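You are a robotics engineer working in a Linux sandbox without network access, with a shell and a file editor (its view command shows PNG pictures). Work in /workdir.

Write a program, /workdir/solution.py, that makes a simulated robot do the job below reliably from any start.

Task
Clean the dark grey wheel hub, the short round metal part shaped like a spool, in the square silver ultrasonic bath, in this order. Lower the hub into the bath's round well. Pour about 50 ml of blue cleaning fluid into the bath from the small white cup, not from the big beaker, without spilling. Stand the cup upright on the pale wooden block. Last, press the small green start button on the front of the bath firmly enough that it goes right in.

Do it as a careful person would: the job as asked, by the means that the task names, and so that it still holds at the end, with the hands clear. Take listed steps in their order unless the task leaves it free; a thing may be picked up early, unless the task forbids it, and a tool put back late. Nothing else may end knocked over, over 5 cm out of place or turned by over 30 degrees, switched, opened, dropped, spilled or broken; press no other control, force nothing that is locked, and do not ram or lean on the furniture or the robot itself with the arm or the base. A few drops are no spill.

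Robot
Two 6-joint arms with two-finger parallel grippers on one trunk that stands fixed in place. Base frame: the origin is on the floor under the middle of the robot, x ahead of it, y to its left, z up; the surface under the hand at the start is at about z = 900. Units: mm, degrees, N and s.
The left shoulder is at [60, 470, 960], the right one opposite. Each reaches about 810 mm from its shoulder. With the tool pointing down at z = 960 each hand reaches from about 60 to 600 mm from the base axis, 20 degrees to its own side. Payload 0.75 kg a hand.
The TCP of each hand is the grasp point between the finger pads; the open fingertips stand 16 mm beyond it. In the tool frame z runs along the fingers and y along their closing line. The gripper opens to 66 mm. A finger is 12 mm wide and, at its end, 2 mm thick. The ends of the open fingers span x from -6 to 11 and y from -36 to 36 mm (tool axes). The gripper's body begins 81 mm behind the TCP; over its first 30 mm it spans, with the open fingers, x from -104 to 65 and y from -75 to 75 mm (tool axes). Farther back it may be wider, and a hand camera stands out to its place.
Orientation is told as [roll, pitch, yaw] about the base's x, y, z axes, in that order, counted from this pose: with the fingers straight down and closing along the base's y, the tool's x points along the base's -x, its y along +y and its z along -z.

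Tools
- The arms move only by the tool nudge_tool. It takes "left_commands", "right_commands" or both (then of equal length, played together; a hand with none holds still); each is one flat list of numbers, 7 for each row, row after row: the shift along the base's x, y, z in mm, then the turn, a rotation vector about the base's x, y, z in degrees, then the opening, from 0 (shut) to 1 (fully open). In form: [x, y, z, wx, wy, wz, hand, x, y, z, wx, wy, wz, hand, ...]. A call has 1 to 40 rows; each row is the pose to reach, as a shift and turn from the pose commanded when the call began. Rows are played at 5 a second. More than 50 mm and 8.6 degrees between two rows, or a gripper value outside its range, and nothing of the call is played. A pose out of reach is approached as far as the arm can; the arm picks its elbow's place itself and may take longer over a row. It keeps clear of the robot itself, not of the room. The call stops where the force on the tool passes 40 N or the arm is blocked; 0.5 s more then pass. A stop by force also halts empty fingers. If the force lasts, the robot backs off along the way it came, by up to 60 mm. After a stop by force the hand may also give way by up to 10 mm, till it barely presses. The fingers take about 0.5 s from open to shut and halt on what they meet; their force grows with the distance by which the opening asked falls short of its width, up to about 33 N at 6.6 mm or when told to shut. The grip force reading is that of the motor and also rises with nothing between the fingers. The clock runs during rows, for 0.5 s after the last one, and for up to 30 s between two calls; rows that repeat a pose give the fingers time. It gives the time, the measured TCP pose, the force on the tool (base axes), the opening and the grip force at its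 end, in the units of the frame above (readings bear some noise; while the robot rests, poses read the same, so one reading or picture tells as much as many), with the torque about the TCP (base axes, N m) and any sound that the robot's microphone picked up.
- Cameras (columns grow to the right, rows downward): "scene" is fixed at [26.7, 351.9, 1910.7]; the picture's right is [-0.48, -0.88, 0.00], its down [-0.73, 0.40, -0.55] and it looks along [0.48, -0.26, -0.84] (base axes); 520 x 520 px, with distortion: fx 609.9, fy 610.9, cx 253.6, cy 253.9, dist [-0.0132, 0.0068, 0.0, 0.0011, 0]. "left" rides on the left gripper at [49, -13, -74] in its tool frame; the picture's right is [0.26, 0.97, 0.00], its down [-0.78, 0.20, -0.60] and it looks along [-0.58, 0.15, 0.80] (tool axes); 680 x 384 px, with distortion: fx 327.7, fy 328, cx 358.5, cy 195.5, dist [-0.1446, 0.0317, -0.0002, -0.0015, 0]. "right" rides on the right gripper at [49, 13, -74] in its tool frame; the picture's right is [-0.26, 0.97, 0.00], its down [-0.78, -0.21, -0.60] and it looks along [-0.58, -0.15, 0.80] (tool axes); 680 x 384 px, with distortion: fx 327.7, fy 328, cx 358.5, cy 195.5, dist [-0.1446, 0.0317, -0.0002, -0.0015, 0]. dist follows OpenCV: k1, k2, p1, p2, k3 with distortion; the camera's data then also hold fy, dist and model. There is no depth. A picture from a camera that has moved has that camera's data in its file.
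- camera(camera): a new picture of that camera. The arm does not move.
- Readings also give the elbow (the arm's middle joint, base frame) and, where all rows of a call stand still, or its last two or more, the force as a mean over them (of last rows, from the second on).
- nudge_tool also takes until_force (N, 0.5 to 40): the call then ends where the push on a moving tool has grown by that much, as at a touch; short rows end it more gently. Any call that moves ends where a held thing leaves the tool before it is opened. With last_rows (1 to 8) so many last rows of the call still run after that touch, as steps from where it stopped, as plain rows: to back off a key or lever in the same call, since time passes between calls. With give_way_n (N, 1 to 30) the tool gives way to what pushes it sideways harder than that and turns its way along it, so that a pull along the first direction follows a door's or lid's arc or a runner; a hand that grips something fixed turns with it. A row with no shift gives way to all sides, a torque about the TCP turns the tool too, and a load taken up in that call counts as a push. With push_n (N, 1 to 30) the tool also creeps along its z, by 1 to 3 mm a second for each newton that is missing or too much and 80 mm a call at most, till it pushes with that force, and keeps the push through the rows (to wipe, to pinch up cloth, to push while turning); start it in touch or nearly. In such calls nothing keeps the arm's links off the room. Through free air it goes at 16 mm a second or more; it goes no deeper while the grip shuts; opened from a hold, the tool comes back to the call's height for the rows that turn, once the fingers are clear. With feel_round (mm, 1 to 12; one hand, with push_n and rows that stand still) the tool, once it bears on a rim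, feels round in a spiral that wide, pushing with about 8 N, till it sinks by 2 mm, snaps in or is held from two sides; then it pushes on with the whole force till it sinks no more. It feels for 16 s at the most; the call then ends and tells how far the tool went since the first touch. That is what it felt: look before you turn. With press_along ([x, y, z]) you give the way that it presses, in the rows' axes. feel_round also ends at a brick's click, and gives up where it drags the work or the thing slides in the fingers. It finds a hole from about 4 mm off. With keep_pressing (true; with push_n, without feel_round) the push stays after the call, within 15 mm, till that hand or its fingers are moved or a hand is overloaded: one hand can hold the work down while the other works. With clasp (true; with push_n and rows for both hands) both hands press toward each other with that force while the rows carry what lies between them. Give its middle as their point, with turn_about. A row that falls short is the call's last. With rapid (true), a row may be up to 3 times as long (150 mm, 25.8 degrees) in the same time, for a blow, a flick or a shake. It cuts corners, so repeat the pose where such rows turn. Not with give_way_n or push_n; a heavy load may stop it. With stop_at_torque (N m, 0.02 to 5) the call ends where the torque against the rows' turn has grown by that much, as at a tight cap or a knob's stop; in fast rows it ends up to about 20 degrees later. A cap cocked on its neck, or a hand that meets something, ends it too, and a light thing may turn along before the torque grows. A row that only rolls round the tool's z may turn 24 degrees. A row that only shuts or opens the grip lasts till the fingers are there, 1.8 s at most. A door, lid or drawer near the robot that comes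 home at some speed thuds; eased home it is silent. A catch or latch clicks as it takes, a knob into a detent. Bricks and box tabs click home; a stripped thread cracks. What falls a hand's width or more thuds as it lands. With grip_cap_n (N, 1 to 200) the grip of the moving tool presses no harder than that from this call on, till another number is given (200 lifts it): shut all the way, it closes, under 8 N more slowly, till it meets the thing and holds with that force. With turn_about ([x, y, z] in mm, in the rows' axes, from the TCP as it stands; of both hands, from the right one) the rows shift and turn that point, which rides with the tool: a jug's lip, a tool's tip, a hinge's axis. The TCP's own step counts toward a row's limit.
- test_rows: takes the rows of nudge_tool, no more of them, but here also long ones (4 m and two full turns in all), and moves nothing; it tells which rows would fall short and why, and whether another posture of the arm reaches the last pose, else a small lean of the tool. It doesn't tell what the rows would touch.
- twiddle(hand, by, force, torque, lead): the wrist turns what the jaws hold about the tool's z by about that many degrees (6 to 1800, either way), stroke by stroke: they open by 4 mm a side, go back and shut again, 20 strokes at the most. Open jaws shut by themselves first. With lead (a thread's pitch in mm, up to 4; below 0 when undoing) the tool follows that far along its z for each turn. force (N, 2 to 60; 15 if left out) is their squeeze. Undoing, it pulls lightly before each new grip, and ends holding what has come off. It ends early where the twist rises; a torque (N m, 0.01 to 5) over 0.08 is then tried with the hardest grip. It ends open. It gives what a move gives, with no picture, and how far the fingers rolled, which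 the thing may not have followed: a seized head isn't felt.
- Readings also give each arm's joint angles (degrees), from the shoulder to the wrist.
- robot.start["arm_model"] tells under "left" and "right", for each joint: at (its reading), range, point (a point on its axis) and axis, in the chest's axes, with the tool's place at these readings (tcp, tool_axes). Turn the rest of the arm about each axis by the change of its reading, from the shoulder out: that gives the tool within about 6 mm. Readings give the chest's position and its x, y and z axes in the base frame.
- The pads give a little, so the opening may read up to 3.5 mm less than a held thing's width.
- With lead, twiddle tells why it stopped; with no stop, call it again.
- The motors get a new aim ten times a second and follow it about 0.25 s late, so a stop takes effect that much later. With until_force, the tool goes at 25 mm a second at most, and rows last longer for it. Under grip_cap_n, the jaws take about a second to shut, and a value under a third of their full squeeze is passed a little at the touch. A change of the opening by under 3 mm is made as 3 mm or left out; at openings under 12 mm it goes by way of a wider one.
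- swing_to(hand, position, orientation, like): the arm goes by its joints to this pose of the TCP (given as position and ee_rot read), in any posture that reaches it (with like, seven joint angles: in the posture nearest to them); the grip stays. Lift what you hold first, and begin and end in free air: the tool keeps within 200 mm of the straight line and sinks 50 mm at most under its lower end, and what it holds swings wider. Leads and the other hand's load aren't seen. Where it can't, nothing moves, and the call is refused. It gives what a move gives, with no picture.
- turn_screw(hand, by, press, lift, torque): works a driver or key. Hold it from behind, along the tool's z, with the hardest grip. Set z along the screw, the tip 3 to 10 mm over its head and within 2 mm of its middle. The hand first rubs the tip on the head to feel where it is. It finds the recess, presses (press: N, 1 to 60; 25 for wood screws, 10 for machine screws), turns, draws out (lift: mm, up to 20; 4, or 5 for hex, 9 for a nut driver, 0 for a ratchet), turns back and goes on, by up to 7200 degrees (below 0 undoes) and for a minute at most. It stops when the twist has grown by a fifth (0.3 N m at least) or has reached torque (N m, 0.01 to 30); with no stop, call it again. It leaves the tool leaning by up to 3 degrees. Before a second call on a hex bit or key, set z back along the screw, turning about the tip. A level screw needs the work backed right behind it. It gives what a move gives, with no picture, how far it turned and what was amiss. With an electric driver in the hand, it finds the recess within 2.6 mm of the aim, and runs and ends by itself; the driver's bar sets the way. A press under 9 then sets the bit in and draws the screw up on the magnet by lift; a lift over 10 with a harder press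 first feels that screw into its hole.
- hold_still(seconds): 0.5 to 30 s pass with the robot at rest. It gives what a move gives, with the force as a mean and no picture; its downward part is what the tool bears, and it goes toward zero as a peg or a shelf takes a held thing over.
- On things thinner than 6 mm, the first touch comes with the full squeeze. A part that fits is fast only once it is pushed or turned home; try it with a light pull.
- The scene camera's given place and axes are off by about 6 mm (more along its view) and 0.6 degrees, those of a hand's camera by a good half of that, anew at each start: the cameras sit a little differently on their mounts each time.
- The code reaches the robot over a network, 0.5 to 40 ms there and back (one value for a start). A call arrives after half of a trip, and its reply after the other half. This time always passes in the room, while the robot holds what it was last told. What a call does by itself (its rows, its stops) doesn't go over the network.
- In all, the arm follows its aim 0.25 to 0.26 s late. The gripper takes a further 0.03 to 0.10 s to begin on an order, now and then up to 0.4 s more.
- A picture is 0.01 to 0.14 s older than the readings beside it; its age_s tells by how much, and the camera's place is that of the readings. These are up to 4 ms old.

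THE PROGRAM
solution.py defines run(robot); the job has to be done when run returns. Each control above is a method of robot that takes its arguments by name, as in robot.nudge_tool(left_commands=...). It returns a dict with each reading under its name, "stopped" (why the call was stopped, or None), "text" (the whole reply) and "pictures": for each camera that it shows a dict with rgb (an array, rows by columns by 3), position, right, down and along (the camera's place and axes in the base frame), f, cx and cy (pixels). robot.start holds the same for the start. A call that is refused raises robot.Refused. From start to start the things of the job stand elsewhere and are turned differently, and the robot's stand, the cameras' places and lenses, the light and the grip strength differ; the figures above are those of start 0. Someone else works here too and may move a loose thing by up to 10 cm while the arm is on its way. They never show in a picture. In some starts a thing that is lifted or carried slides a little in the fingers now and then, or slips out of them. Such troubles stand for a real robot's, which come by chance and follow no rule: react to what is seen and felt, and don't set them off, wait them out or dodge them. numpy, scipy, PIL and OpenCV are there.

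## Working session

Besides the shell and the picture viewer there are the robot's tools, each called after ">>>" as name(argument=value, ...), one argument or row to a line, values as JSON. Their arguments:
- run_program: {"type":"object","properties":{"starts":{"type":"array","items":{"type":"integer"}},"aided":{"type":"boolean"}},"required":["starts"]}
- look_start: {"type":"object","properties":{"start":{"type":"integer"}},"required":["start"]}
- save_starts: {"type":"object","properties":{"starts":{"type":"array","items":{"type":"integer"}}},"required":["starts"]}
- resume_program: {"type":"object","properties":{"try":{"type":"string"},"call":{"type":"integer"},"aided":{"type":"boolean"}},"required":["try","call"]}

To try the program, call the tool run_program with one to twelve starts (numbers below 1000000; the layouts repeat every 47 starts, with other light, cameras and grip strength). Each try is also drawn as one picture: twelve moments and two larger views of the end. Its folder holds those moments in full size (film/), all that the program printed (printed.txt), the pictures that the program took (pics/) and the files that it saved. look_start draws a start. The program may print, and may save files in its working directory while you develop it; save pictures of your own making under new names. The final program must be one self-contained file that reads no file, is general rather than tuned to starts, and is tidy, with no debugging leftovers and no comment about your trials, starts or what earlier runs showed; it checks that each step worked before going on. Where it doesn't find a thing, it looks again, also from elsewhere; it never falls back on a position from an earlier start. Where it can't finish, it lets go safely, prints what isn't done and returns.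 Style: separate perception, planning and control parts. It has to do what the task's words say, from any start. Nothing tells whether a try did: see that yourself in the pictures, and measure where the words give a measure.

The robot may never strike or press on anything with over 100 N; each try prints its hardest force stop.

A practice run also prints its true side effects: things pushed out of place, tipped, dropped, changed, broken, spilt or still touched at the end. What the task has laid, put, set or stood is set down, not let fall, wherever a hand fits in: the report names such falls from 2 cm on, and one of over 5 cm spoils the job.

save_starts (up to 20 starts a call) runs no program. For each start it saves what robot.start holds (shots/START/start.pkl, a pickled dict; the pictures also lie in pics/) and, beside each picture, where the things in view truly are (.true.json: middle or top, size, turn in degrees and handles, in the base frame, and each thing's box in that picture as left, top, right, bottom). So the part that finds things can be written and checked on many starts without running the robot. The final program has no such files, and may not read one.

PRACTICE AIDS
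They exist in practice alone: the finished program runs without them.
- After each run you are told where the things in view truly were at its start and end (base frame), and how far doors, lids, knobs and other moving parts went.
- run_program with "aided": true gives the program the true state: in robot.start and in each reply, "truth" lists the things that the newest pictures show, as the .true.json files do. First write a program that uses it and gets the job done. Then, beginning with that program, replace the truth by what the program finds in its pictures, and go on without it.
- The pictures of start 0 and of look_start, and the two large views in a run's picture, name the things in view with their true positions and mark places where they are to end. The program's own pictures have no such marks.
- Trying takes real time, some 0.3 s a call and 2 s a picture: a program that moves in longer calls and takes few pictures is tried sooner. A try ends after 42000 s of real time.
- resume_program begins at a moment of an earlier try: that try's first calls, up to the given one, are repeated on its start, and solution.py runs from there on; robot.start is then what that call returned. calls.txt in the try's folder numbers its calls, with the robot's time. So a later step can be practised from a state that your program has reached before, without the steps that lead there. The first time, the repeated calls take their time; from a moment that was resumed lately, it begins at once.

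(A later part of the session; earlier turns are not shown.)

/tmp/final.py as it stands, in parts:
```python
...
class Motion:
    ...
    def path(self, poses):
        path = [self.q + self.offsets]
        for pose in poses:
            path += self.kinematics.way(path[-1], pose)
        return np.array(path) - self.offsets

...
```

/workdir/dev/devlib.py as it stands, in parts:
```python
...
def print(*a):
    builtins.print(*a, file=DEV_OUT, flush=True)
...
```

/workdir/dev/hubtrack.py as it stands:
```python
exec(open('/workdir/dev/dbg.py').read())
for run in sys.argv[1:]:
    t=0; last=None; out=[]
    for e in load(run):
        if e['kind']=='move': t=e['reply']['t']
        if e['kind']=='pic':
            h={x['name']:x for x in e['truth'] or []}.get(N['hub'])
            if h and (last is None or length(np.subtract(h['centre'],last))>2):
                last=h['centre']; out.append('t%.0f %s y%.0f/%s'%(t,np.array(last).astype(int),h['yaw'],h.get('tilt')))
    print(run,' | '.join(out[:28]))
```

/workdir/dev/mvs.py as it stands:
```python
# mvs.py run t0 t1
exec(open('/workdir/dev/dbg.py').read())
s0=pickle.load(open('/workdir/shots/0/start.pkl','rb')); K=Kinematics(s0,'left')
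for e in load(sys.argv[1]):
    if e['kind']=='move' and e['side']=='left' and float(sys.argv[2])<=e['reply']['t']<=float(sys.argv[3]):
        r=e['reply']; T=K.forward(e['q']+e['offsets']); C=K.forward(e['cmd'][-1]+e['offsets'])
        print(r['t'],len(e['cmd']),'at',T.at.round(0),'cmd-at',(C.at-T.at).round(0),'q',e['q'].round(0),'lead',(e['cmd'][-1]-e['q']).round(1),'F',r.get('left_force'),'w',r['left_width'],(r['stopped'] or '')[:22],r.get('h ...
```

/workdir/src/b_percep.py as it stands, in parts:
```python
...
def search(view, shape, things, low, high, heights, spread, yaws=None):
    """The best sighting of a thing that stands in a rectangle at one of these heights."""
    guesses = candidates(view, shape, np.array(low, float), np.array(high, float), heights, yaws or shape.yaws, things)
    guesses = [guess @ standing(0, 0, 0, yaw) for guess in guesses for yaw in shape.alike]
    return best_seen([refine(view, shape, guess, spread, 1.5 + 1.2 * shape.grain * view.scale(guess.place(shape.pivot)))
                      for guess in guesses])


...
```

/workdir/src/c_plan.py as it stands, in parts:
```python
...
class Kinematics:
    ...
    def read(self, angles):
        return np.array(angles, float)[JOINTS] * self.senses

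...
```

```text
truly, at the start (base frame, mm): wheel hub with a proud bearing middle [284.0, 78.0, 922.0], turned 73.0 degrees; ultrasonic bath middle [652.0, 142.0, 970.0], turned -113.0 degrees; degreaser cup middle [425.0, 110.0, 935.0], turned 46.0 degrees; pine offcut middle [404.0, -149.0, 917.0], turned -166.0 degrees; ultrasonic bath start button middle [529.0, 124.0, 935.0], slid to -0.0 (shut 0.0, open 4.0); red charger clip middle [438.0, 510.0, 946.0], turned 90.0 degrees; red charger lead middle [401.0, 465.0, 908.0]; tarnished brass strip middle [279.0, -565.0, 906.0], turned 90.0 degrees; black charger clip middle [438.0, 590.0, 946.0], turned 90.0 degrees; rusty steel bar middle [338.0, -350.0, 906.0], turned -90.0 degrees; beaker of cleaning fluid middle [418.0, 280.0, 965.0], turned 90.0 degrees; black charger lead middle [401.0, 635.0, 908.0]; car charger dial middle [597.0, 508.0, 975.0], turned to 0.0 degrees (shut 0.0, open 140.0); bench polisher switch middle [565.0, -350.0, 934.0], turned to -14.0 degrees (shut -14.0, open 14.0); oily rag middle [320.0, 194.0, 902.0], its own corners [[375.0, 167.0, 901.0], [373.0, 167.0, 903.0], [265.0, 169.0, 903.0], [266.0, 169.0, 901.0]], 72% lying open; wire wheel and mop middle [638.0, -350.0, 1030.0], turned to 0.0 degrees (shut 0.0, open 360.0)
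truly, at the end (base frame, mm): wheel hub with a proud bearing middle [640.0, 115.0, 996.0], turned 81.0 degrees; ultrasonic bath middle [659.0, 139.0, 970.0], turned -111.0 degrees; degreaser cup middle [406.0, -149.0, 969.0], turned 22.0 degrees; pine offcut middle [404.0, -149.0, 917.0], turned -166.0 degrees; ultrasonic bath start button middle [537.0, 117.0, 935.0], slid to -0.0 (shut 0.0, open 4.0); hub bearing middle [640.0, 115.0, 1024.0], slid to 0.0 (shut 0.0, open 9.0); beaker of cleaning fluid middle [418.0, 280.0, 965.0], turned 90.0 degrees; oily rag middle [320.0, 194.0, 902.0], its own corners [[375.0, 167.0, 901.0], [373.0, 167.0, 903.0], [265.0, 169.0, 903.0], [266.0, 169.0, 901.0]], 72% lying open; rusty steel bar middle [338.0, -350.0, 906.0], turned -90.0 degrees; tarnished brass strip middle [279.0, -565.0, 906.0], turned 90.0 degrees; bench polisher switch middle [565.0, -350.0, 934.0], turned to -14.0 degrees (shut -14.0, open 14.0); wire wheel and mop middle [638.0, -350.0, 1030.0], turned to 0.0 degrees (shut 0.0, open 360.0); red charger lead middle [401.0, 465.0, 908.0]; ultrasonic bath plug middle [837.0, 50.0, 1080.0], turned -90.0 degrees; ultrasonic bath cord middle [819.0, 65.0, 939.0]; car charger dial middle [597.0, 508.0, 975.0], turned to 0.0 degrees (shut 0.0, open 140.0)
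truly, parts that move: ultrasonic bath start button slides from 0 (shut) to 4 (open) mm: -0 at the start, -0 to 4 on the way, -0 at the end; car charger dial turns from 0 (shut) to 140 (open) degrees: 0 at the start, 0 to 0 on the way, 0 at the end; bench polisher switch turns from -14 (shut) to 14 (open) degrees: -14 at the start, -14 to -14 on the way, -14 at the end; wire wheel and mop turns from 0 (shut) to 360 (open) degrees: 0 at the start, 0 to 0 on the way, 0 at the end; hub bearing slides from 0 (shut) to 9 (open) mm: 0 at the start, 0 to 0 on the way, 0 at the end; bell strips drawer slides from 0 (shut) to 115 (open) mm: 0 at the start, 0 to 0 on the way, 0 at the end; earth strips drawer slides from 0 (shut) to 115 (open) mm: 0 at the start, 0 to 0 on the way, 0 at the end; earth relays drawer slides from 0 (shut) to 115 (open) mm: 0 at the start, 0 to 0 on the way, 0 at the end
  closed on 31.3
  closed on 29.3
POUR t 113.4 V 95.2 last 63.0
LEFT 45.1 poured 50.2 t 123.4
PRESS 0 [ 5.2 -4.1 -2.9] True [-20.3, 18.9, 0.7] t 135.7
DONE t 137.6

start 1028: the program ran to its end; ended at 227 s after 162 calls; force stops 0; side effects: none; picture: runs/043_start1028/film.png
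truly, at the start (base frame, mm): wheel hub with a proud bearing middle [328.0, 148.0, 922.0], turned -125.0 degrees; ultrasonic bath middle [674.0, 199.0, 970.0], turned -80.0 degrees; degreaser cup middle [494.0, 127.0, 935.0], turned -71.0 degrees; pine offcut middle [375.0, -6.0, 917.0], turned 156.0 degrees; ultrasonic bath start button middle [580.0, 116.0, 935.0], slid to -0.0 (shut 0.0, open 4.0); tarnished brass strip middle [329.0, -415.0, 906.0], turned 90.0 degrees; beaker of cleaning fluid middle [468.0, 430.0, 965.0], turned 90.0 degrees; oily rag middle [370.0, 344.0, 902.0], its own corners [[425.0, 317.0, 901.0], [423.0, 317.0, 903.0], [315.0, 319.0, 903.0], [316.0, 319.0, 901.0]], 72% lying open; greasy sprocket middle [360.0, -650.0, 901.0], turned 90.0 degrees; red charger lead middle [451.0, 615.0, 908.0]; red charger clip middle [488.0, 660.0, 946.0], turned 90.0 degrees; rusty steel bar middle [388.0, -200.0, 906.0], turned -90.0 degrees; hub bearing middle [328.0, 148.0, 950.0], slid to 0.0 (shut 0.0, open 9.0); black charger clip middle [488.0, 740.0, 946.0], turned 90.0 degrees; black charger lead middle [451.0, 785.0, 908.0]; car charger dial middle [647.0, 658.0, 975.0], turned to 0.0 degrees (shut 0.0, open 140.0)
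truly, at the end (base frame, mm): wheel hub with a proud bearing middle [661.0, 162.0, 996.0], turned -51.0 degrees; ultrasonic bath middle [674.0, 199.0, 970.0], turned -80.0 degrees; degreaser cup middle [377.0, -7.0, 969.0], turned -87.0 degrees; pine offcut middle [375.0, -6.0, 917.0], turned 156.0 degrees; ultrasonic bath start button middle [582.0, 116.0, 935.0], slid to -0.0 (shut 0.0, open 4.0); hub bearing middle [661.0, 162.0, 1024.0], slid to 0.0 (shut 0.0, open 9.0); tarnished brass strip middle [329.0, -415.0, 906.0], turned 90.0 degrees; rusty steel bar middle [388.0, -200.0, 906.0], turned -90.0 degrees; oily rag middle [370.0, 344.0, 902.0], its own corners [[425.0, 317.0, 901.0], [423.0, 317.0, 903.0], [315.0, 319.0, 903.0], [316.0, 319.0, 901.0]], 72% lying open; beaker of cleaning fluid middle [468.0, 430.0, 965.0], turned 90.0 degrees; bench polisher switch middle [615.0, -200.0, 934.0], turned to -14.0 degrees (shut -14.0, open 14.0); wire wheel and mop middle [688.0, -200.0, 1030.0], turned to 0.0 degrees (shut 0.0, open 360.0); ultrasonic bath cord middle [852.0, 211.0, 938.0]; ultrasonic bath plug middle [887.0, 200.0, 1080.0], turned -90.0 degrees; speaker strip middle [813.0, 159.0, 1315.0], turned -97.0 degrees; speaker strips drawer middle [817.0, 148.0, 1323.0], slid to 0.0 (shut 0.0, open 115.0)
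truly, parts that move: ultrasonic bath start button slides from 0 (shut) to 4 (open) mm: -0 at the start, -0 to 4 on the way, -0 at the end; hub bearing slides from 0 (shut) to 9 (open) mm: 0 at the start, 0 to 0 on the way, 0 at the end; car charger dial turns from 0 (shut) to 140 (open) degrees: 0 at the start, 0 to 0 on the way, 0 at the end; earth strips drawer slides from 0 (shut) to 115 (open) mm: 0 at the start, 0 to 0 on the way, 0 at the end; bell strips drawer slides from 0 (shut) to 115 (open) mm: 0 at the start, 0 to 0 on the way, 0 at the end; speaker strips drawer slides from 0 (shut) to 115 (open) mm: 0 at the start, 0 to 0 on the way, 0 at the end; bench polisher switch turns from -14 (shut) to 14 (open) degrees: -14 at the start, -14 to -14 on the way, -14 at the end; wire wheel and mop turns from 0 (shut) to 360 (open) degrees: 0 at the start, 0 to 0 on the way, 0 at the end
SETBACK 29.9 the hub is no longer where it was
  closed on 31.2
  closed on 30.2
  closed on 29.2
SETBACK 78.1 stopped in row 15 (left hand): the held thing left the tool; the commanded pose is now the measured one
  closed on 31.2
  closed on 30.2
  closed on 29.2
POUR t 204.3 V 96.7 last 62.6
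LEFT 44.6 poured 52.1 t 213.0
PRESS 0 [ 0.6 -4.4 -2.9] True [-21.8, 16.2, -0.9] t 224.6
DONE t 226.5

start 1030: the program ran to its end; ended at 143 s after 108 calls; force stops 0; side effects: none; picture: runs/043_start1030/film.png
truly, at the start (base frame, mm): wheel hub with a proud bearing middle [277.0, 239.0, 922.0], turned -166.0 degrees; ultrasonic bath middle [605.0, 235.0, 970.0], turned -81.0 degrees; degreaser cup middle [422.0, 182.0, 935.0], turned 110.0 degrees; pine offcut middle [286.0, 101.0, 917.0], turned -116.0 degrees; ultrasonic bath start button middle [510.0, 153.0, 935.0], slid to -0.0 (shut 0.0, open 4.0); beaker of cleaning fluid middle [418.0, 430.0, 965.0], turned 90.0 degrees; tarnished brass strip middle [279.0, -415.0, 906.0], turned 90.0 degrees; oily rag middle [320.0, 344.0, 902.0], its own corners [[375.0, 317.0, 901.0], [373.0, 317.0, 903.0], [265.0, 319.0, 903.0], [266.0, 319.0, 901.0]], 72% lying open; red charger lead middle [401.0, 615.0, 908.0]; red charger clip middle [438.0, 660.0, 946.0], turned 90.0 degrees; greasy sprocket middle [310.0, -650.0, 901.0], turned 90.0 degrees; hub bearing middle [277.0, 239.0, 950.0], slid to 0.0 (shut 0.0, open 9.0); rusty steel bar middle [338.0, -200.0, 906.0], turned -90.0 degrees; car charger dial middle [597.0, 658.0, 975.0], turned to 0.0 degrees (shut 0.0, open 140.0); black charger lead middle [401.0, 785.0, 908.0]; bench polisher switch middle [565.0, -200.0, 934.0], turned to -14.0 degrees (shut -14.0, open 14.0)
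truly, at the end (base frame, mm): wheel hub with a proud bearing middle [622.0, 274.0, 996.0], turned -119.0 degrees; ultrasonic bath middle [606.0, 235.0, 970.0], turned -80.0 degrees; degreaser cup middle [288.0, 101.0, 969.0], turned 91.0 degrees; pine offcut middle [286.0, 101.0, 917.0], turned -116.0 degrees; ultrasonic bath start button middle [513.0, 153.0, 935.0], slid to -0.0 (shut 0.0, open 4.0); hub bearing middle [622.0, 274.0, 1024.0], slid to 0.0 (shut 0.0, open 9.0); oily rag middle [320.0, 344.0, 902.0], its own corners [[375.0, 317.0, 901.0], [373.0, 317.0, 903.0], [265.0, 319.0, 903.0], [266.0, 319.0, 901.0]], 72% lying open; beaker of cleaning fluid middle [418.0, 430.0, 965.0], turned 90.0 degrees; tarnished brass strip middle [279.0, -415.0, 906.0], turned 90.0 degrees; wire wheel and mop middle [638.0, -200.0, 1030.0], turned to 0.0 degrees (shut 0.0, open 360.0); rusty steel bar middle [338.0, -200.0, 906.0], turned -90.0 degrees; bench polisher switch middle [565.0, -200.0, 934.0], turned to -14.0 degrees (shut -14.0, open 14.0); ultrasonic bath cord middle [791.0, 230.0, 938.0]; ultrasonic bath plug middle [837.0, 200.0, 1080.0], turned -90.0 degrees; 6 mm drills box middle [725.0, -305.0, 1398.0], turned -97.0 degrees; drill spray spray can middle [740.0, -404.0, 1417.0], turned -134.0 degrees
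truly, parts that move: ultrasonic bath start button slides from 0 (shut) to 4 (open) mm: -0 at the start, -0 to 4 on the way, -0 at the end; hub bearing slides from 0 (shut) to 9 (open) mm: 0 at the start, 0 to 0 on the way, 0 at the end; car charger dial turns from 0 (shut) to 140 (open) degrees: 0 at the start, 0 to 0 on the way, 0 at the end; bench polisher switch turns from -14 (shut) to 14 (open) degrees: -14 at the start, -14 to -14 on the way, -14 at the end; earth strips drawer slides from 0 (shut) to 115 (open) mm: 0 at the start, 0 to 0 on the way, 0 at the end; bell strips drawer slides from 0 (shut) to 115 (open) mm: 0 at the start, 0 to 0 on the way, 0 at the end; speaker strips drawer slides from 0 (shut) to 115 (open) mm: 0 at the start, 0 to 0 on the way, 0 at the end; wire wheel and mop turns from 0 (shut) to 360 (open) degrees: 0 at the start, 0 to 0 on the way, 0 at the end
  closed on 30.1
  closed on 31.0
  closed on 29.1
POUR t 123.8 V 90.4 last 64.6
LEFT 34.3 poured 56.1 t 131.2
PRESS 0 [ 0.4 -2.8 -1.9] True [-17.0, 10.5, 1.6] t 141.2
DONE t 143.2

start 1031: the program ran to its end; ended at 144 s after 99 calls; force stops 0; side effects: none; picture: runs/043_start1031/film.png
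truly, at the start (base frame, mm): wheel hub with a proud bearing middle [287.0, 126.0, 922.0], turned -178.0 degrees; ultrasonic bath middle [682.0, 230.0, 970.0], turned -107.0 degrees; degreaser cup middle [415.0, 132.0, 935.0], turned -37.0 degrees; pine offcut middle [330.0, -85.0, 917.0], turned -9.0 degrees; ultrasonic bath start button middle [561.0, 198.0, 935.0], slid to -0.0 (shut 0.0, open 4.0); beaker of cleaning fluid middle [418.0, 380.0, 965.0], turned 90.0 degrees; tarnished brass strip middle [279.0, -465.0, 906.0], turned 90.0 degrees; red charger lead middle [401.0, 565.0, 908.0]; red charger clip middle [438.0, 610.0, 946.0], turned 90.0 degrees; oily rag middle [320.0, 294.0, 902.0], its own corners [[375.0, 267.0, 901.0], [373.0, 267.0, 903.0], [265.0, 269.0, 903.0], [266.0, 269.0, 901.0]], 72% lying open; rusty steel bar middle [338.0, -250.0, 906.0], turned -90.0 degrees; greasy sprocket middle [310.0, -700.0, 901.0], turned 90.0 degrees; car charger dial middle [597.0, 608.0, 975.0], turned to 0.0 degrees (shut 0.0, open 140.0); black charger lead middle [401.0, 735.0, 908.0]; hub bearing middle [287.0, 126.0, 950.0], slid to 0.0 (shut 0.0, open 9.0); bench polisher switch middle [565.0, -250.0, 934.0], turned to -14.0 degrees (shut -14.0, open 14.0)
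truly, at the end (base frame, mm): wheel hub with a proud bearing middle [700.0, 265.0, 996.0], turned -129.0 degrees; ultrasonic bath middle [687.0, 228.0, 970.0], turned -105.0 degrees; degreaser cup middle [332.0, -85.0, 969.0], turned -65.0 degrees; pine offcut middle [330.0, -85.0, 917.0], turned -10.0 degrees; ultrasonic bath start button middle [568.0, 192.0, 935.0], slid to -0.0 (shut 0.0, open 4.0); hub bearing middle [700.0, 265.0, 1024.0], slid to 0.0 (shut 0.0, open 9.0); beaker of cleaning fluid middle [418.0, 380.0, 965.0], turned 90.0 degrees; oily rag middle [320.0, 294.0, 902.0], its own corners [[375.0, 267.0, 901.0], [373.0, 267.0, 903.0], [265.0, 269.0, 903.0], [266.0, 269.0, 901.0]], 72% lying open; tarnished brass strip middle [279.0, -465.0, 906.0], turned 90.0 degrees; rusty steel bar middle [338.0, -250.0, 906.0], turned -90.0 degrees; ultrasonic bath plug middle [837.0, 150.0, 1080.0], turned -90.0 degrees; ultrasonic bath cord middle [822.0, 178.0, 938.0]; bench polisher switch middle [565.0, -250.0, 934.0], turned to -14.0 degrees (shut -14.0, open 14.0); wire wheel and mop middle [638.0, -250.0, 1030.0], turned to 0.0 degrees (shut 0.0, open 360.0); earth strips drawer middle [767.0, 213.0, 1323.0], slid to 0.0 (shut 0.0, open 115.0); red charger lead middle [401.0, 565.0, 908.0]
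truly, parts that move: ultrasonic bath start button slides from 0 (shut) to 4 (open) mm: -0 at the start, -0 to 4 on the way, -0 at the end; car charger dial turns from 0 (shut) to 140 (open) degrees: 0 at the start, 0 to 0 on the way, 0 at the end; hub bearing slides from 0 (shut) to 9 (open) mm: 0 at the start, 0 to 0 on the way, 0 at the end; bench polisher switch turns from -14 (shut) to 14 (open) degrees: -14 at the start, -14 to -14 on the way, -14 at the end; wire wheel and mop turns from 0 (shut) to 360 (open) degrees: 0 at the start, 0 to 0 on the way, 0 at the end; bell strips drawer slides from 0 (shut) to 115 (open) mm: 0 at the start, 0 to 0 on the way, 0 at the end; earth strips drawer slides from 0 (shut) to 115 (open) mm: 0 at the start, 0 to 0 on the way, 0 at the end; trailer strips drawer slides from 0 (shut) to 115 (open) mm: 0 at the start, 0 to 0 on the way, 0 at the end
  closed on 30.1
  closed on 31.0
  closed on 29.0
POUR t 124.1 V 93.8 last 63.5
LEFT 43.4 poured 50.4 t 131.3
PRESS 0 [ 4.  -3.3 -3.6] True [-21.2, 12.3, 2.3] t 142.5
DONE t 144.4

start 1033: the program ran to its end; ended at 135 s after 96 calls; force stops 0; side effects: none; picture: runs/043_start1033/film.png
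truly, at the start (base frame, mm): wheel hub with a proud bearing middle [266.0, -3.0, 922.0], turned 79.0 degrees; ultrasonic bath middle [612.0, -110.0, 970.0], turned -110.0 degrees; degreaser cup middle [409.0, 2.0, 935.0], turned -55.0 degrees; pine offcut middle [418.0, -153.0, 917.0], turned -86.0 degrees; ultrasonic bath start button middle [490.0, -135.0, 935.0], slid to -0.0 (shut 0.0, open 4.0); black charger clip middle [438.0, 490.0, 946.0], turned 90.0 degrees; rusty steel bar middle [338.0, -450.0, 906.0], turned -90.0 degrees; red charger clip middle [438.0, 410.0, 946.0], turned 90.0 degrees; black charger lead middle [401.0, 535.0, 908.0]; red charger lead middle [401.0, 365.0, 908.0]; tarnished brass strip middle [279.0, -665.0, 906.0], turned 90.0 degrees; bench polisher switch middle [565.0, -450.0, 934.0], turned to -14.0 degrees (shut -14.0, open 14.0); car charger dial middle [597.0, 408.0, 975.0], turned to 0.0 degrees (shut 0.0, open 140.0); wire wheel and mop middle [638.0, -450.0, 1030.0], turned to 0.0 degrees (shut 0.0, open 360.0); beaker of cleaning fluid middle [418.0, 180.0, 965.0], turned 90.0 degrees; car battery charger middle [678.0, 450.0, 983.0], turned -90.0 degrees
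truly, at the end (base frame, mm): wheel hub with a proud bearing middle [592.0, -84.0, 996.0], turned 58.0 degrees; ultrasonic bath middle [612.0, -110.0, 970.0], turned -110.0 degrees; degreaser cup middle [430.0, -185.0, 969.0], turned -36.0 degrees; pine offcut middle [420.0, -153.0, 917.0], turned -87.0 degrees; ultrasonic bath start button middle [490.0, -135.0, 935.0], slid to -0.0 (shut 0.0, open 4.0); hub bearing middle [592.0, -84.0, 1024.0], slid to 0.0 (shut 0.0, open 9.0); red charger clip middle [438.0, 410.0, 946.0], turned 90.0 degrees; red charger lead middle [401.0, 365.0, 908.0]; oily rag middle [320.0, 94.0, 902.0], its own corners [[375.0, 67.0, 901.0], [373.0, 67.0, 903.0], [265.0, 69.0, 903.0], [266.0, 69.0, 901.0]], 72% lying open; beaker of cleaning fluid middle [418.0, 180.0, 965.0], turned 90.0 degrees; car charger dial middle [597.0, 408.0, 975.0], turned to 0.0 degrees (shut 0.0, open 140.0); ultrasonic bath cord middle [789.0, -107.0, 946.0]; rusty steel bar middle [338.0, -450.0, 906.0], turned -90.0 degrees; bench polisher switch middle [565.0, -450.0, 934.0], turned to -14.0 degrees (shut -14.0, open 14.0); wire wheel and mop middle [638.0, -450.0, 1030.0], turned to 0.0 degrees (shut 0.0, open 360.0); ultrasonic bath plug middle [837.0, -50.0, 1080.0], turned -90.0 degrees
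truly, parts that move: ultrasonic bath start button slides from 0 (shut) to 4 (open) mm: -0 at the start, -0 to 4 on the way, -0 at the end; bench polisher switch turns from -14 (shut) to 14 (open) degrees: -14 at the start, -14 to -14 on the way, -14 at the end; car charger dial turns from 0 (shut) to 140 (open) degrees: 0 at the start, 0 to 0 on the way, 0 at the end; wire wheel and mop turns from 0 (shut) to 360 (open) degrees: 0 at the start, 0 to 0 on the way, 0 at the end; hub bearing slides from 0 (shut) to 9 (open) mm: 0 at the start, 0 to 0 on the way, 0 at the end; speaker strips drawer slides from 0 (shut) to 115 (open) mm: 0 at the start, 0 to 0 on the way, 0 at the end; lamp strips drawer slides from 0 (shut) to 115 (open) mm: 0 at the start, 0 to 0 on the way, 0 at the end
  closed on 29.2
POUR t 107.6 V 84.8 last 66.5
LEFT 34.8 poured 50.0 t 114.2
PRESS 0 [-1.3  4.6 -2.3] True [-19.0, -15.3, -1.9] t 133.5
DONE t 135.4

start 1036: the program ran to its end; ended at 147 s after 99 calls; force stops 0; side effects: hub shell was dropped, not set down; picture: runs/043_start1036/film.png
truly, at the start (base frame, mm): wheel hub with a proud bearing middle [304.0, 142.0, 922.0], turned -8.0 degrees; ultrasonic bath middle [670.0, 187.0, 970.0], turned -108.0 degrees; degreaser cup middle [496.0, -6.0, 935.0], turned 54.0 degrees; pine offcut middle [287.0, -102.0, 917.0], turned -165.0 degrees; ultrasonic bath start button middle [549.0, 157.0, 935.0], slid to -0.0 (shut 0.0, open 4.0); tarnished brass strip middle [279.0, -515.0, 906.0], turned 90.0 degrees; red charger clip middle [438.0, 560.0, 946.0], turned 90.0 degrees; beaker of cleaning fluid middle [418.0, 330.0, 965.0], turned 90.0 degrees; red charger lead middle [401.0, 515.0, 908.0];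 rusty steel bar middle [338.0, -300.0, 906.0], turned -90.0 degrees; oily rag middle [320.0, 244.0, 902.0], its own corners [[375.0, 217.0, 901.0], [373.0, 217.0, 903.0], [265.0, 219.0, 903.0], [266.0, 219.0, 901.0]], 72% lying open; black charger lead middle [401.0, 685.0, 908.0]; car charger dial middle [597.0, 558.0, 975.0], turned to 0.0 degrees (shut 0.0, open 140.0); greasy sprocket middle [310.0, -750.0, 901.0], turned 90.0 degrees; bench polisher switch middle [565.0, -300.0, 934.0], turned to -14.0 degrees (shut -14.0, open 14.0); hub bearing middle [304.0, 142.0, 950.0], slid to 0.0 (shut 0.0, open 9.0)
truly, at the end (base frame, mm): wheel hub with a proud bearing middle [701.0, 179.0, 1009.0], turned -146.0 degrees; ultrasonic bath middle [674.0, 185.0, 970.0], turned -107.0 degrees; degreaser cup middle [286.0, -107.0, 969.0], turned 29.0 degrees; pine offcut middle [287.0, -102.0, 917.0], turned -165.0 degrees; ultrasonic bath start button middle [554.0, 153.0, 935.0], slid to -0.0 (shut 0.0, open 4.0); beaker of cleaning fluid middle [418.0, 330.0, 965.0], turned 90.0 degrees; hub bearing middle [700.0, 195.0, 987.0], slid to 0.0 (shut 0.0, open 9.0); oily rag middle [320.0, 244.0, 902.0], its own corners [[375.0, 217.0, 901.0], [373.0, 217.0, 903.0], [265.0, 219.0, 903.0], [266.0, 219.0, 901.0]], 72% lying open; rusty steel bar middle [338.0, -300.0, 906.0], turned -90.0 degrees; tarnished brass strip middle [279.0, -515.0, 906.0], turned 90.0 degrees; ultrasonic bath plug middle [837.0, 100.0, 1080.0], turned -90.0 degrees; ultrasonic bath cord middle [819.0, 125.0, 938.0]; earth strip middle [760.0, 176.0, 1315.0], turned -95.0 degrees; red charger lead middle [401.0, 515.0, 908.0]; bench polisher switch middle [565.0, -300.0, 934.0], turned to -14.0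 degrees (shut -14.0, open 14.0); earth strips drawer middle [767.0, 162.0, 1323.0], slid to 0.0 (shut 0.0, open 115.0)
truly, parts that move: ultrasonic bath start button slides from 0 (shut) to 4 (open) mm: -0 at the start, -0 to 4 on the way, -0 at the end; car charger dial turns from 0 (shut) to 140 (open) degrees: 0 at the start, 0 to 0 on the way, 0 at the end; bench polisher switch turns from -14 (shut) to 14 (open) degrees: -14 at the start, -14 to -14 on the way, -14 at the end; hub bearing slides from 0 (shut) to 9 (open) mm: 0 at the start, 0 to 0 on the way, 0 at the end; wire wheel and mop turns from 0 (shut) to 360 (open) degrees: 0 at the start, 0 to 0 on the way, 0 at the end; bell strips drawer slides from 0 (shut) to 115 (open) mm: 0 at the start, 0 to 0 on the way, 0 at the end; earth strips drawer slides from 0 (shut) to 115 (open) mm: 0 at the start, 0 to 0 on the way, 0 at the end; earth relays drawer slides from 0 (shut) to 115 (open) mm: 0 at the start, 0 to 0 on the way, 0 at the end
  closed on 31.3
  closed on 29.2
SETBACK 55.9 stopped in row 13 (left hand): the held thing left the tool; the commanded pose is now the measured one
POUR t 125.9 V 76.5 last 69.6
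LEFT 28.6 poured 47.9 t 133.2
PRESS 0 [ 4.  -3.6 -6.6] True [-20.4, 16.4, 0.4] t 144.9
DONE t 146.8

start 1040: the program ran to its end; ended at 149 s after 100 calls; force stops 0; side effects: none; picture: runs/043_start1040/film.png
truly, at the start (base frame, mm): wheel hub with a proud bearing middle [251.0, 119.0, 922.0], turned 112.0 degrees; ultrasonic bath middle [627.0, 48.0, 970.0], turned -103.0 degrees; degreaser cup middle [415.0, -11.0, 935.0], turned -160.0 degrees; pine offcut middle [446.0, -209.0, 917.0], turned -92.0 degrees; ultrasonic bath start button middle [509.0, 8.0, 935.0], slid to -0.0 (shut 0.0, open 4.0); red charger clip middle [438.0, 510.0, 946.0], turned 90.0 degrees; red charger lead middle [401.0, 465.0, 908.0]; tarnished brass strip middle [279.0, -565.0, 906.0], turned 90.0 degrees; black charger clip middle [438.0, 590.0, 946.0], turned 90.0 degrees; rusty steel bar middle [338.0, -350.0, 906.0], turned -90.0 degrees; beaker of cleaning fluid middle [418.0, 280.0, 965.0], turned 90.0 degrees; black charger lead middle [401.0, 635.0, 908.0]; car charger dial middle [597.0, 508.0, 975.0], turned to 0.0 degrees (shut 0.0, open 140.0); bench polisher switch middle [565.0, -350.0, 934.0], turned to -14.0 degrees (shut -14.0, open 14.0); oily rag middle [320.0, 194.0, 902.0], its own corners [[375.0, 167.0, 901.0], [373.0, 167.0, 903.0], [265.0, 169.0, 903.0], [266.0, 169.0, 901.0]], 72% lying open; wire wheel and mop middle [638.0, -350.0, 1030.0], turned to 0.0 degrees (shut 0.0, open 360.0)
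truly, at the end (base frame, mm): wheel hub with a proud bearing middle [595.0, 47.0, 996.0], turned 130.0 degrees; ultrasonic bath middle [628.0, 47.0, 970.0], turned -102.0 degrees; degreaser cup middle [439.0, -177.0, 969.0], turned -174.0 degrees; pine offcut middle [446.0, -209.0, 917.0], turned -92.0 degrees; ultrasonic bath start button middle [511.0, 7.0, 935.0], slid to -0.0 (shut 0.0, open 4.0); hub bearing middle [595.0, 47.0, 1024.0], slid to 0.0 (shut 0.0, open 9.0); oily rag middle [320.0, 194.0, 902.0], its own corners [[375.0, 167.0, 901.0], [373.0, 167.0, 903.0], [265.0, 169.0, 903.0], [266.0, 169.0, 901.0]], 72% lying open; beaker of cleaning fluid middle [418.0, 280.0, 965.0], turned 90.0 degrees; wire wheel and mop middle [638.0, -350.0, 1030.0], turned to 0.0 degrees (shut 0.0, open 360.0); rusty steel bar middle [338.0, -350.0, 906.0], turned -90.0 degrees; bench polisher switch middle [565.0, -350.0, 934.0], turned to -14.0 degrees (shut -14.0, open 14.0); tarnished brass strip middle [279.0, -565.0, 906.0], turned 90.0 degrees; ultrasonic bath cord middle [804.0, 31.0, 941.0]; ultrasonic bath plug middle [837.0, 50.0, 1080.0], turned -90.0 degrees; speaker strip middle [763.0, 9.0, 1315.0], turned -97.0 degrees; speaker strips drawer middle [767.0, -2.0, 1323.0], slid to 0.0 (shut 0.0, open 115.0)
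truly, parts that move: ultrasonic bath start button slides from 0 (shut) to 4 (open) mm: -0 at the start, -0 to 3.8 on the way, -0 at the end; car charger dial turns from 0 (shut) to 140 (open) degrees: 0 at the start, 0 to 0 on the way, 0 at the end; bench polisher switch turns from -14 (shut) to 14 (open) degrees: -14 at the start, -14 to -14 on the way, -14 at the end; wire wheel and mop turns from 0 (shut) to 360 (open) degrees: 0 at the start, 0 to 0 on the way, 0 at the end; hub bearing slides from 0 (shut) to 9 (open) mm: 0 at the start, 0 to 0 on the way, 0 at the end; earth strips drawer slides from 0 (shut) to 115 (open) mm: 0 at the start, 0 to 0 on the way, 0 at the end; speaker strips drawer slides from 0 (shut) to 115 (open) mm: 0 at the start, 0 to 0 on the way, 0 at the end; speaker relays drawer slides from 0 (shut) to 115 (open) mm: 0 at the start, 0 to 0 on the way, 0 at the end
  closed on 31.3
  closed on 29.3
POUR t 118.2 V 71.1 last 71.8
LEFT 24.0 poured 47.1 t 131.1
PRESS 0 [ 1.2 -3.9 -5.4] True [-16.3, 17.8, 1.1] t 146.7
DONE t 148.6

start 1047: the program ran to its end; ended at 170 s after 116 calls; force stops 1, the hardest at 40 N; side effects: none; picture: runs/043_start1047/film.png
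truly, at the start (base frame, mm): wheel hub with a proud bearing middle [311.0, 75.0, 922.0], turned 130.0 degrees; ultrasonic bath middle [643.0, 134.0, 970.0], turned -108.0 degrees; degreaser cup middle [446.0, 16.0, 935.0], turned 5.0 degrees; pine offcut middle [497.0, -145.0, 917.0], turned -77.0 degrees; ultrasonic bath start button middle [522.0, 104.0, 935.0], slid to -0.0 (shut 0.0, open 4.0); tarnished brass strip middle [329.0, -465.0, 906.0], turned 90.0 degrees; beaker of cleaning fluid middle [468.0, 380.0, 965.0], turned 90.0 degrees; red charger lead middle [451.0, 565.0, 908.0]; red charger clip middle [488.0, 610.0, 946.0], turned 90.0 degrees; oily rag middle [370.0, 294.0, 902.0], its own corners [[425.0, 267.0, 901.0], [423.0, 267.0, 903.0], [315.0, 269.0, 903.0], [316.0, 269.0, 901.0]], 72% lying open; rusty steel bar middle [388.0, -250.0, 906.0], turned -90.0 degrees; greasy sprocket middle [360.0, -700.0, 901.0], turned 90.0 degrees; black charger lead middle [451.0, 735.0, 908.0]; car charger dial middle [647.0, 608.0, 975.0], turned to 0.0 degrees (shut 0.0, open 140.0); bench polisher switch middle [615.0, -250.0, 934.0], turned to -14.0 degrees (shut -14.0, open 14.0); hub bearing middle [311.0, 75.0, 950.0], slid to 0.0 (shut 0.0, open 9.0)
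truly, at the end (base frame, mm): wheel hub with a proud bearing middle [627.0, 105.0, 996.0], turned 171.0 degrees; ultrasonic bath middle [649.0, 132.0, 970.0], turned -106.0 degrees; degreaser cup middle [482.0, -114.0, 969.0], turned -16.0 degrees; pine offcut middle [497.0, -145.0, 917.0], turned -77.0 degrees; ultrasonic bath start button middle [529.0, 98.0, 935.0], slid to -0.0 (shut 0.0, open 4.0); hub bearing middle [627.0, 105.0, 1024.0], slid to 0.0 (shut 0.0, open 9.0); oily rag middle [370.0, 294.0, 902.0], its own corners [[425.0, 267.0, 901.0], [423.0, 267.0, 903.0], [315.0, 269.0, 903.0], [316.0, 269.0, 901.0]], 72% lying open; beaker of cleaning fluid middle [468.0, 380.0, 965.0], turned 90.0 degrees; tarnished brass strip middle [329.0, -465.0, 906.0], turned 90.0 degrees; rusty steel bar middle [388.0, -250.0, 906.0], turned -90.0 degrees; bench polisher switch middle [615.0, -250.0, 934.0], turned to -14.0 degrees (shut -14.0, open 14.0); ultrasonic bath cord middle [834.0, 121.0, 941.0]; wire wheel and mop middle [688.0, -250.0, 1030.0], turned to 0.0 degrees (shut 0.0, open 360.0); ultrasonic bath plug middle [887.0, 150.0, 1080.0], turned -90.0 degrees; greasy sprocket middle [360.0, -700.0, 901.0], turned 90.0 degrees; speaker strips drawer middle [817.0, 98.0, 1323.0], slid to 0.0 (shut 0.0, open 115.0)
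truly, parts that move: ultrasonic bath start button slides from 0 (shut) to 4 (open) mm: -0 at the start, -0 to 4 on the way, -0 at the end; car charger dial turns from 0 (shut) to 140 (open) degrees: 0 at the start, 0 to 0 on the way, 0 at the end; bench polisher switch turns from -14 (shut) to 14 (open) degrees: -14 at the start, -14 to -14 on the way, -14 at the end; hub bearing slides from 0 (shut) to 9 (open) mm: 0 at the start, 0 to 0 on the way, 0 at the end; earth strips drawer slides from 0 (shut) to 115 (open) mm: 0 at the start, 0 to 0 on the way, 0 at the end; speaker strips drawer slides from 0 (shut) to 115 (open) mm: 0 at the start, 0 to 0 on the way, 0 at the end; speaker relays drawer slides from 0 (shut) to 115 (open) mm: 0 at the start, 0 to 0 on the way, 0 at the end; wire wheel and mop turns from 0 (shut) to 360 (open) degrees: 0 at the start, 0 to 0 on the way, 0 at the end
  closed on 31.1
  closed on 31.1
  closed on 29.4
POUR t 139.6 V 81.6 last 67.7
LEFT 31.6 poured 50.1 t 149.9
PRESS 0 [ 4.  -3.2 -3.2] True [-18.6, 13.8, 2.1] t 168.4
DONE t 170.4

start 1050: the program ran to its end; ended at 139 s after 93 calls; force stops 0; side effects: none; picture: runs/043_start1050/film.png
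truly, at the start (base frame, mm): wheel hub with a proud bearing middle [264.0, 292.0, 922.0], turned -117.0 degrees; ultrasonic bath middle [705.0, 297.0, 973.0], turned -99.0 degrees; degreaser cup middle [283.0, 189.0, 935.0], turned 178.0 degrees; pine offcut middle [403.0, 29.0, 917.0], turned 160.0 degrees; ultrasonic bath start button middle [591.0, 248.0, 935.0], slid to -0.0 (shut 0.0, open 4.0); beaker of cleaning fluid middle [418.0, 480.0, 965.0], turned 90.0 degrees; oily rag middle [320.0, 394.0, 902.0], its own corners [[375.0, 367.0, 901.0], [373.0, 367.0, 903.0], [265.0, 369.0, 903.0], [266.0, 369.0, 901.0]], 72% lying open; tarnished brass strip middle [279.0, -365.0, 906.0], turned 90.0 degrees; hub bearing middle [264.0, 292.0, 950.0], slid to 0.0 (shut 0.0, open 9.0); greasy sprocket middle [310.0, -600.0, 901.0], turned 90.0 degrees; red charger lead middle [401.0, 665.0, 908.0]; drill chuck middle [518.0, -750.0, 1243.0], turned to 0.0 degrees (shut 0.0, open 360.0); drill quill middle [518.0, -750.0, 1319.0], slid to -0.0 (shut 0.0, open 60.0); rusty steel bar middle [338.0, -150.0, 906.0], turned -90.0 degrees; car charger dial middle [597.0, 708.0, 975.0], turned to 0.0 degrees (shut 0.0, open 140.0)
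truly, at the end (base frame, mm): wheel hub with a proud bearing middle [680.0, 261.0, 999.0], turned -68.0 degrees; ultrasonic bath middle [710.0, 294.0, 973.0], turned -96.0 degrees; degreaser cup middle [403.0, 32.0, 969.0], turned 177.0 degrees; pine offcut middle [403.0, 29.0, 917.0], turned 160.0 degrees; ultrasonic bath start button middle [598.0, 241.0, 935.0], slid to -0.0 (shut 0.0, open 4.0); hub bearing middle [679.0, 261.0, 1026.0], slid to 0.0 (shut 0.0, open 9.0); tarnished brass strip middle [279.0, -365.0, 906.0], turned 90.0 degrees; beaker of cleaning fluid middle [418.0, 480.0, 965.0], turned 90.0 degrees; oily rag middle [320.0, 394.0, 902.0], its own corners [[375.0, 367.0, 901.0], [373.0, 367.0, 903.0], [265.0, 369.0, 903.0], [266.0, 369.0, 901.0]], 72% lying open; ultrasonic bath plug middle [837.0, 250.0, 1080.0], turned -90.0 degrees; rusty steel bar middle [338.0, -150.0, 906.0], turned -90.0 degrees; greasy sprocket middle [310.0, -600.0, 901.0], turned 90.0 degrees; earth strips drawer middle [767.0, 313.0, 1323.0], slid to 0.0 (shut 0.0, open 115.0); speaker strips drawer middle [767.0, 198.0, 1323.0], slid to 0.0 (shut 0.0, open 115.0); bench polisher switch middle [565.0, -150.0, 934.0], turned to -14.0 degrees (shut -14.0, open 14.0); wire wheel and mop middle [638.0, -150.0, 1030.0], turned to 0.0 degrees (shut 0.0, open 360.0)
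truly, parts that move: ultrasonic bath start button slides from 0 (shut) to 4 (open) mm: -0 at the start, -0 to 4 on the way, -0 at the end; hub bearing slides from 0 (shut) to 9 (open) mm: 0 at the start, 0 to 0 on the way, 0 at the end; drill chuck turns from 0 (shut) to 360 (open) degrees: 0 at the start, 0 to 0 on the way, 0 at the end; drill quill slides from 0 (shut) to 60 (open) mm: -0 at the start, -0 to -0 on the way, -0 at the end; car charger dial turns from 0 (shut) to 140 (open) degrees: 0 at the start, 0 to 0 on the way, 0 at the end; earth strips drawer slides from 0 (shut) to 115 (open) mm: 0 at the start, 0 to 0 on the way, 0 at the end; bell strips drawer slides from 0 (shut) to 115 (open) mm: 0 at the start, 0 to 0 on the way, 0 at the end; speaker strips drawer slides from 0 (shut) to 115 (open) mm: 0 at the start, 0 to 0 on the way, 0 at the end
  closed on 30.4
  closed on 31.2
  closed on 29.2
POUR t 118.3 V 95.7 last 62.9
LEFT 43.1 poured 52.5 t 125.5
PRESS 0 [ 4.1 -0.9 -5.3] True [-19.4, 7.1, 2.5] t 136.8
DONE t 138.8
```

```bash
cd /workdir; python3 dev/hubtrack.py 43.1036 43.1028 43.1024; python3 dev/mvs.py 43.1036 42 58 | cut -c1-200; grep -n "grip \|low way" runs/043_start1036/out.txt | head -6 | cut -c1-260; echo; python3 dev/mvs.py 43.1028 68 80 | cut -c1-200;  grep -n "grip \|low way" runs/043_start1028/out.txt | head -6 | cut -c1-260; echo; grep -n "!!" runs/043_start1047/out.txt | cut -c1-200
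```

```text
43.1036 t3 [304 142 922] y-8/0 | t49 [302 142 947] y-11/0 | t51 [459 117 945] y-17/1 | t60 [ 697  180 1009] y-147/143
43.1028 t3 [328 148 922] y-125/0 | t30 [366 107 922] y-123/0 | t73 [366 107 945] y-123/1 | t84 [478 265 922] y-39/0 | t148 [477 265 946] y-39/1 | t150 [486 241 945] y-33/0 | t154 [ 634  220 1092] y-51/2 | t159 [660 163 997] y-51/1
43.1024 t3 [274  93 922] y-167/0 | t50 [272  96 948] y-173/1 | t52 [391 204 946] y-111/2 | t53 [390 201 946] y-112/0 | t65 [390 200 924] y-112/2 | t86 [390 197 949] y-109/3 | t88 [425 204 947] y-110/0 | t91 [ 635  243 1094] y-140/4 | t95 [655 195 996] y-139/0 | t104 [657 198 996] y-139/0
43.9 10 at [301. 144. 978.] cmd-at [ 1. -4.  6.] q [-60.  -6. 121.  25.  36. -39.] lead [-0.1 -0.  -0.8 -0.1  0.1  0.2] F [-4.6, 11.4, -3.5] w 40.2  
44.9 2 at [300. 142. 970.] cmd-at [-1. -1.  1.] q [-61.  -6. 122.  25.  35. -40.] lead [-0.3 -0.1  0.1  0.4 -0.1 -0.6] F [1.0, -2.0, 6.4] w 40.2  
45.8 2 at [299. 142. 964.] cmd-at [-1. -1. -3.] q [-61.  -5. 123.  27.  33. -42.] lead [-0.2  0.4  0.1  0.4 -0.1 -0.9] F [1.6, 0.2, 9.7] w 40.2  
47.4 4 at [299. 141. 964.] cmd-at [-1.  0. -3.] q [-61.  -5. 123.  28.  33. -43.] lead [-0.1  0.4 -0.  -0.   0.2 -0.1] F [-0.3, -0.9, 10.6] w 29.2  
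48.7 4 at [298. 142. 987.] cmd-at [ 2. -4. 23.] q [-61.  -7. 120.  24.  38. -38.] lead [-0.  -2.  -1.4 -0.   0.2  0.1] F [0.7, -0.4, -13.3] w 29.2  
51.4 10 at [456. 118. 986.] cmd-at [ 4. -2. 11.] q [-42.  13.  94.   1.  37.   0.] lead [ 0.1 -0.4 -1.1 -0.1 -0.1 -0. ] F [-13.1, 10.7, -6.2] w 29.2  
55.2 13 at [ 626.  203. 1142.] cmd-at [1. 0. 7.] q [-25.  35.  32.  -2.  73.   4.] lead [ 0.1 -0.1 -0.8  0.  -0.2 -0.3] F [-22.6, 9.5, -13.8] w 0.0 stopped in row 13 (lef 
55.9 1 at [ 627.  203. 1141.] cmd-at [-4.  3. 19.] q [-25.  35.  32.  -2.  72.   4.] lead [ 0.1 -1.3 -0.7  0.   0.2 -0.1] F [17.0, -8.5, 11.6] w 0.0  
57.2 2 at [ 627.  203. 1141.] cmd-at [-4.  2. 19.] q [-25.  35.  32.  -1.  72.   4.] lead [ 0.1 -1.3 -0.8 -0.1  0.3 -0.1] F [18.3, -9.5, 11.9] w 65.9  
34:     grip [-3.4  2.2 63.6] tilt 35.7 width 29.2 t 48.7 pinch 8.048780487804878
35:  low way [array([457., 121., 985.])]
37:     grip [-3.3  2.3 63.6] tilt 35.6 width 29.2 t 51.4 pinch 8.048780487804878
70:     grip [-8.8  4.8 22.8] tilt 43.8 width 57.8 t 111.4 pinch 0.0
72:     grip [-8.8  4.8 22.8] tilt 43.8 width 57.8 t 111.4 pinch 0.0
76:     grip [-8.8  4.8 22.7] tilt 43.9 width 57.8 t 119.2 pinch 0.0

68.0 2 at [358. 103. 968.] cmd-at [-1. -2.  2.] q [-39.  13.  98. -34.  55.  82.] lead [-0.2 -0.2 -0.1 -0.2 -0.2  0. ] F [4.0, -2.3, 5.9] w 40.2  
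69.0 2 at [358. 102. 969.] cmd-at [ 1. -4.  8.] q [-39.  13.  98. -33.  55.  82.] lead [-0.3 -0.3 -0.9 -0.1  0.2  0.2] F [-12.3, 10.4, -4.1] w 40.2  
69.9 2 at [358. 101. 963.] cmd-at [-1. -1. -0.] q [-39.  13.  99. -34.  53.  83.] lead [-0.2  0.   0.1 -0.3 -0.1  0.5] F [-1.2, 3.2, 6.1] w 40.2  
71.5 4 at [357. 100. 963.] cmd-at [-1. -1. -1.] q [-39.  13.  99. -34.  53.  83.] lead [-0.1  0.   0.1 -0.2 -0.1  0.5] F [0.6, 2.5, 7.9] w 29.2  
72.9 4 at [358.  99. 987.] cmd-at [ 1. -2. 28.] q [-39.  12.  96. -32.  58.  80.] lead [-0.1 -2.8 -0.8 -0.2 -0.  -0.5] F [-1.6, 0.4, -13.1] w 29.2  
77.3 15 at [468. 253. 991.] cmd-at [ 1.  1. 18.] q [-34.   2. 108.  28.  38. -37.] lead [ 0.1 -2.  -0.   0.6 -0.5 -0.7] F [-1.0, 0.6, -1.0] w 0.0 stopped in row 15 (lef 
78.1 1 at [468. 253. 991.] cmd-at [ 1. -1. 16.] q [-34.   2. 108.  27.  38. -37.] lead [-0.1 -1.6 -0.4  0.1 -0.2 -0.2] F [4.0, -2.9, -2.4] w 0.0  
53:     grip [ 0.3  2.8 63.6] tilt 36.0 width 29.2 t 72.9 pinch 9.02439024390244
54:  low way [array([470., 254., 987.])]
94:     grip [-3.4  0.8 63.7] tilt 35.4 width 29.2 t 148.2 pinch 8.292682926829269
95:  low way [array([473., 230., 987.])]
97:     grip [-3.4  0.8 63.7] tilt 35.3 width 29.2 t 149.6 pinch 8.292682926829269
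99:     grip [-3.6  0.9 63.5] tilt 35.4 width 29.2 t 154.5 pinch 8.536585365853659

53:  !! 73.1 {'stopped': 'stopped in row 14 (left hand): the force on the tool passed its limit at 40 N (the readings are from after the stop); the commanded pose is now the measured one'}
```

```bash
cd /workdir && cat > /tmp/slips.py <<'E'
import glob,re,os
rows=[]
for d in sorted(glob.glob('/workdir/runs/0[2-4]*')):
    f=d+'/out.txt'
    if not os.path.exists(f): continue
    L=open(f).read().splitlines()
    ev=[l for l in L if l.startswith('SETBACK') and ('left the tool' in l or 'slid' in l or 'slipped' in l or 'sits badly' in l)]
    if ev: print(os.path.basename(d),[ (l.split()[1], 'LEFT r'+re.search(r'row (\d+)',l).group(1) if 'left the tool' in l else ' '.join(l.split()[3:6])) for l in ev])
print(len(glob.glob('/workdir/runs/0[2-4]*/out.txt')))
E
python3 /tmp/slips.py
```

```text
021_start4 [('29.7', 'LEFT r6')]
022_start9 [('29.8', 'LEFT r4')]
024_start27 [('57.1', 'LEFT r6')]
025_start12 [('49.6', 'LEFT r11')]
028_start39 [('93.8', 'LEFT r3')]
030_start110 [('47.5', 'LEFT r7')]
031_start59 [('40.1', 'hub sits badly')]
036_start950 [('43.4', 'LEFT r4')]
038_start952 [('39.9', 'LEFT r1')]
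038_start973 [('51.4', 'LEFT r7')]
041_start1006 [('124.9', 'LEFT r2')]
041_start1009 [('153.8', 'LEFT r6')]
042_start1012 [('170.9', 'hub sits badly'), ('218.4', 'LEFT r7')]
042_start1015 [('118.7', 'LEFT r23')]
042_start1021 [('133.3', 'LEFT r7')]
043_start1024 [('52.3', 'hub sits badly')]
043_start1028 [('78.1', 'LEFT r15')]
043_start1036 [('55.9', 'LEFT r13')]
134
```

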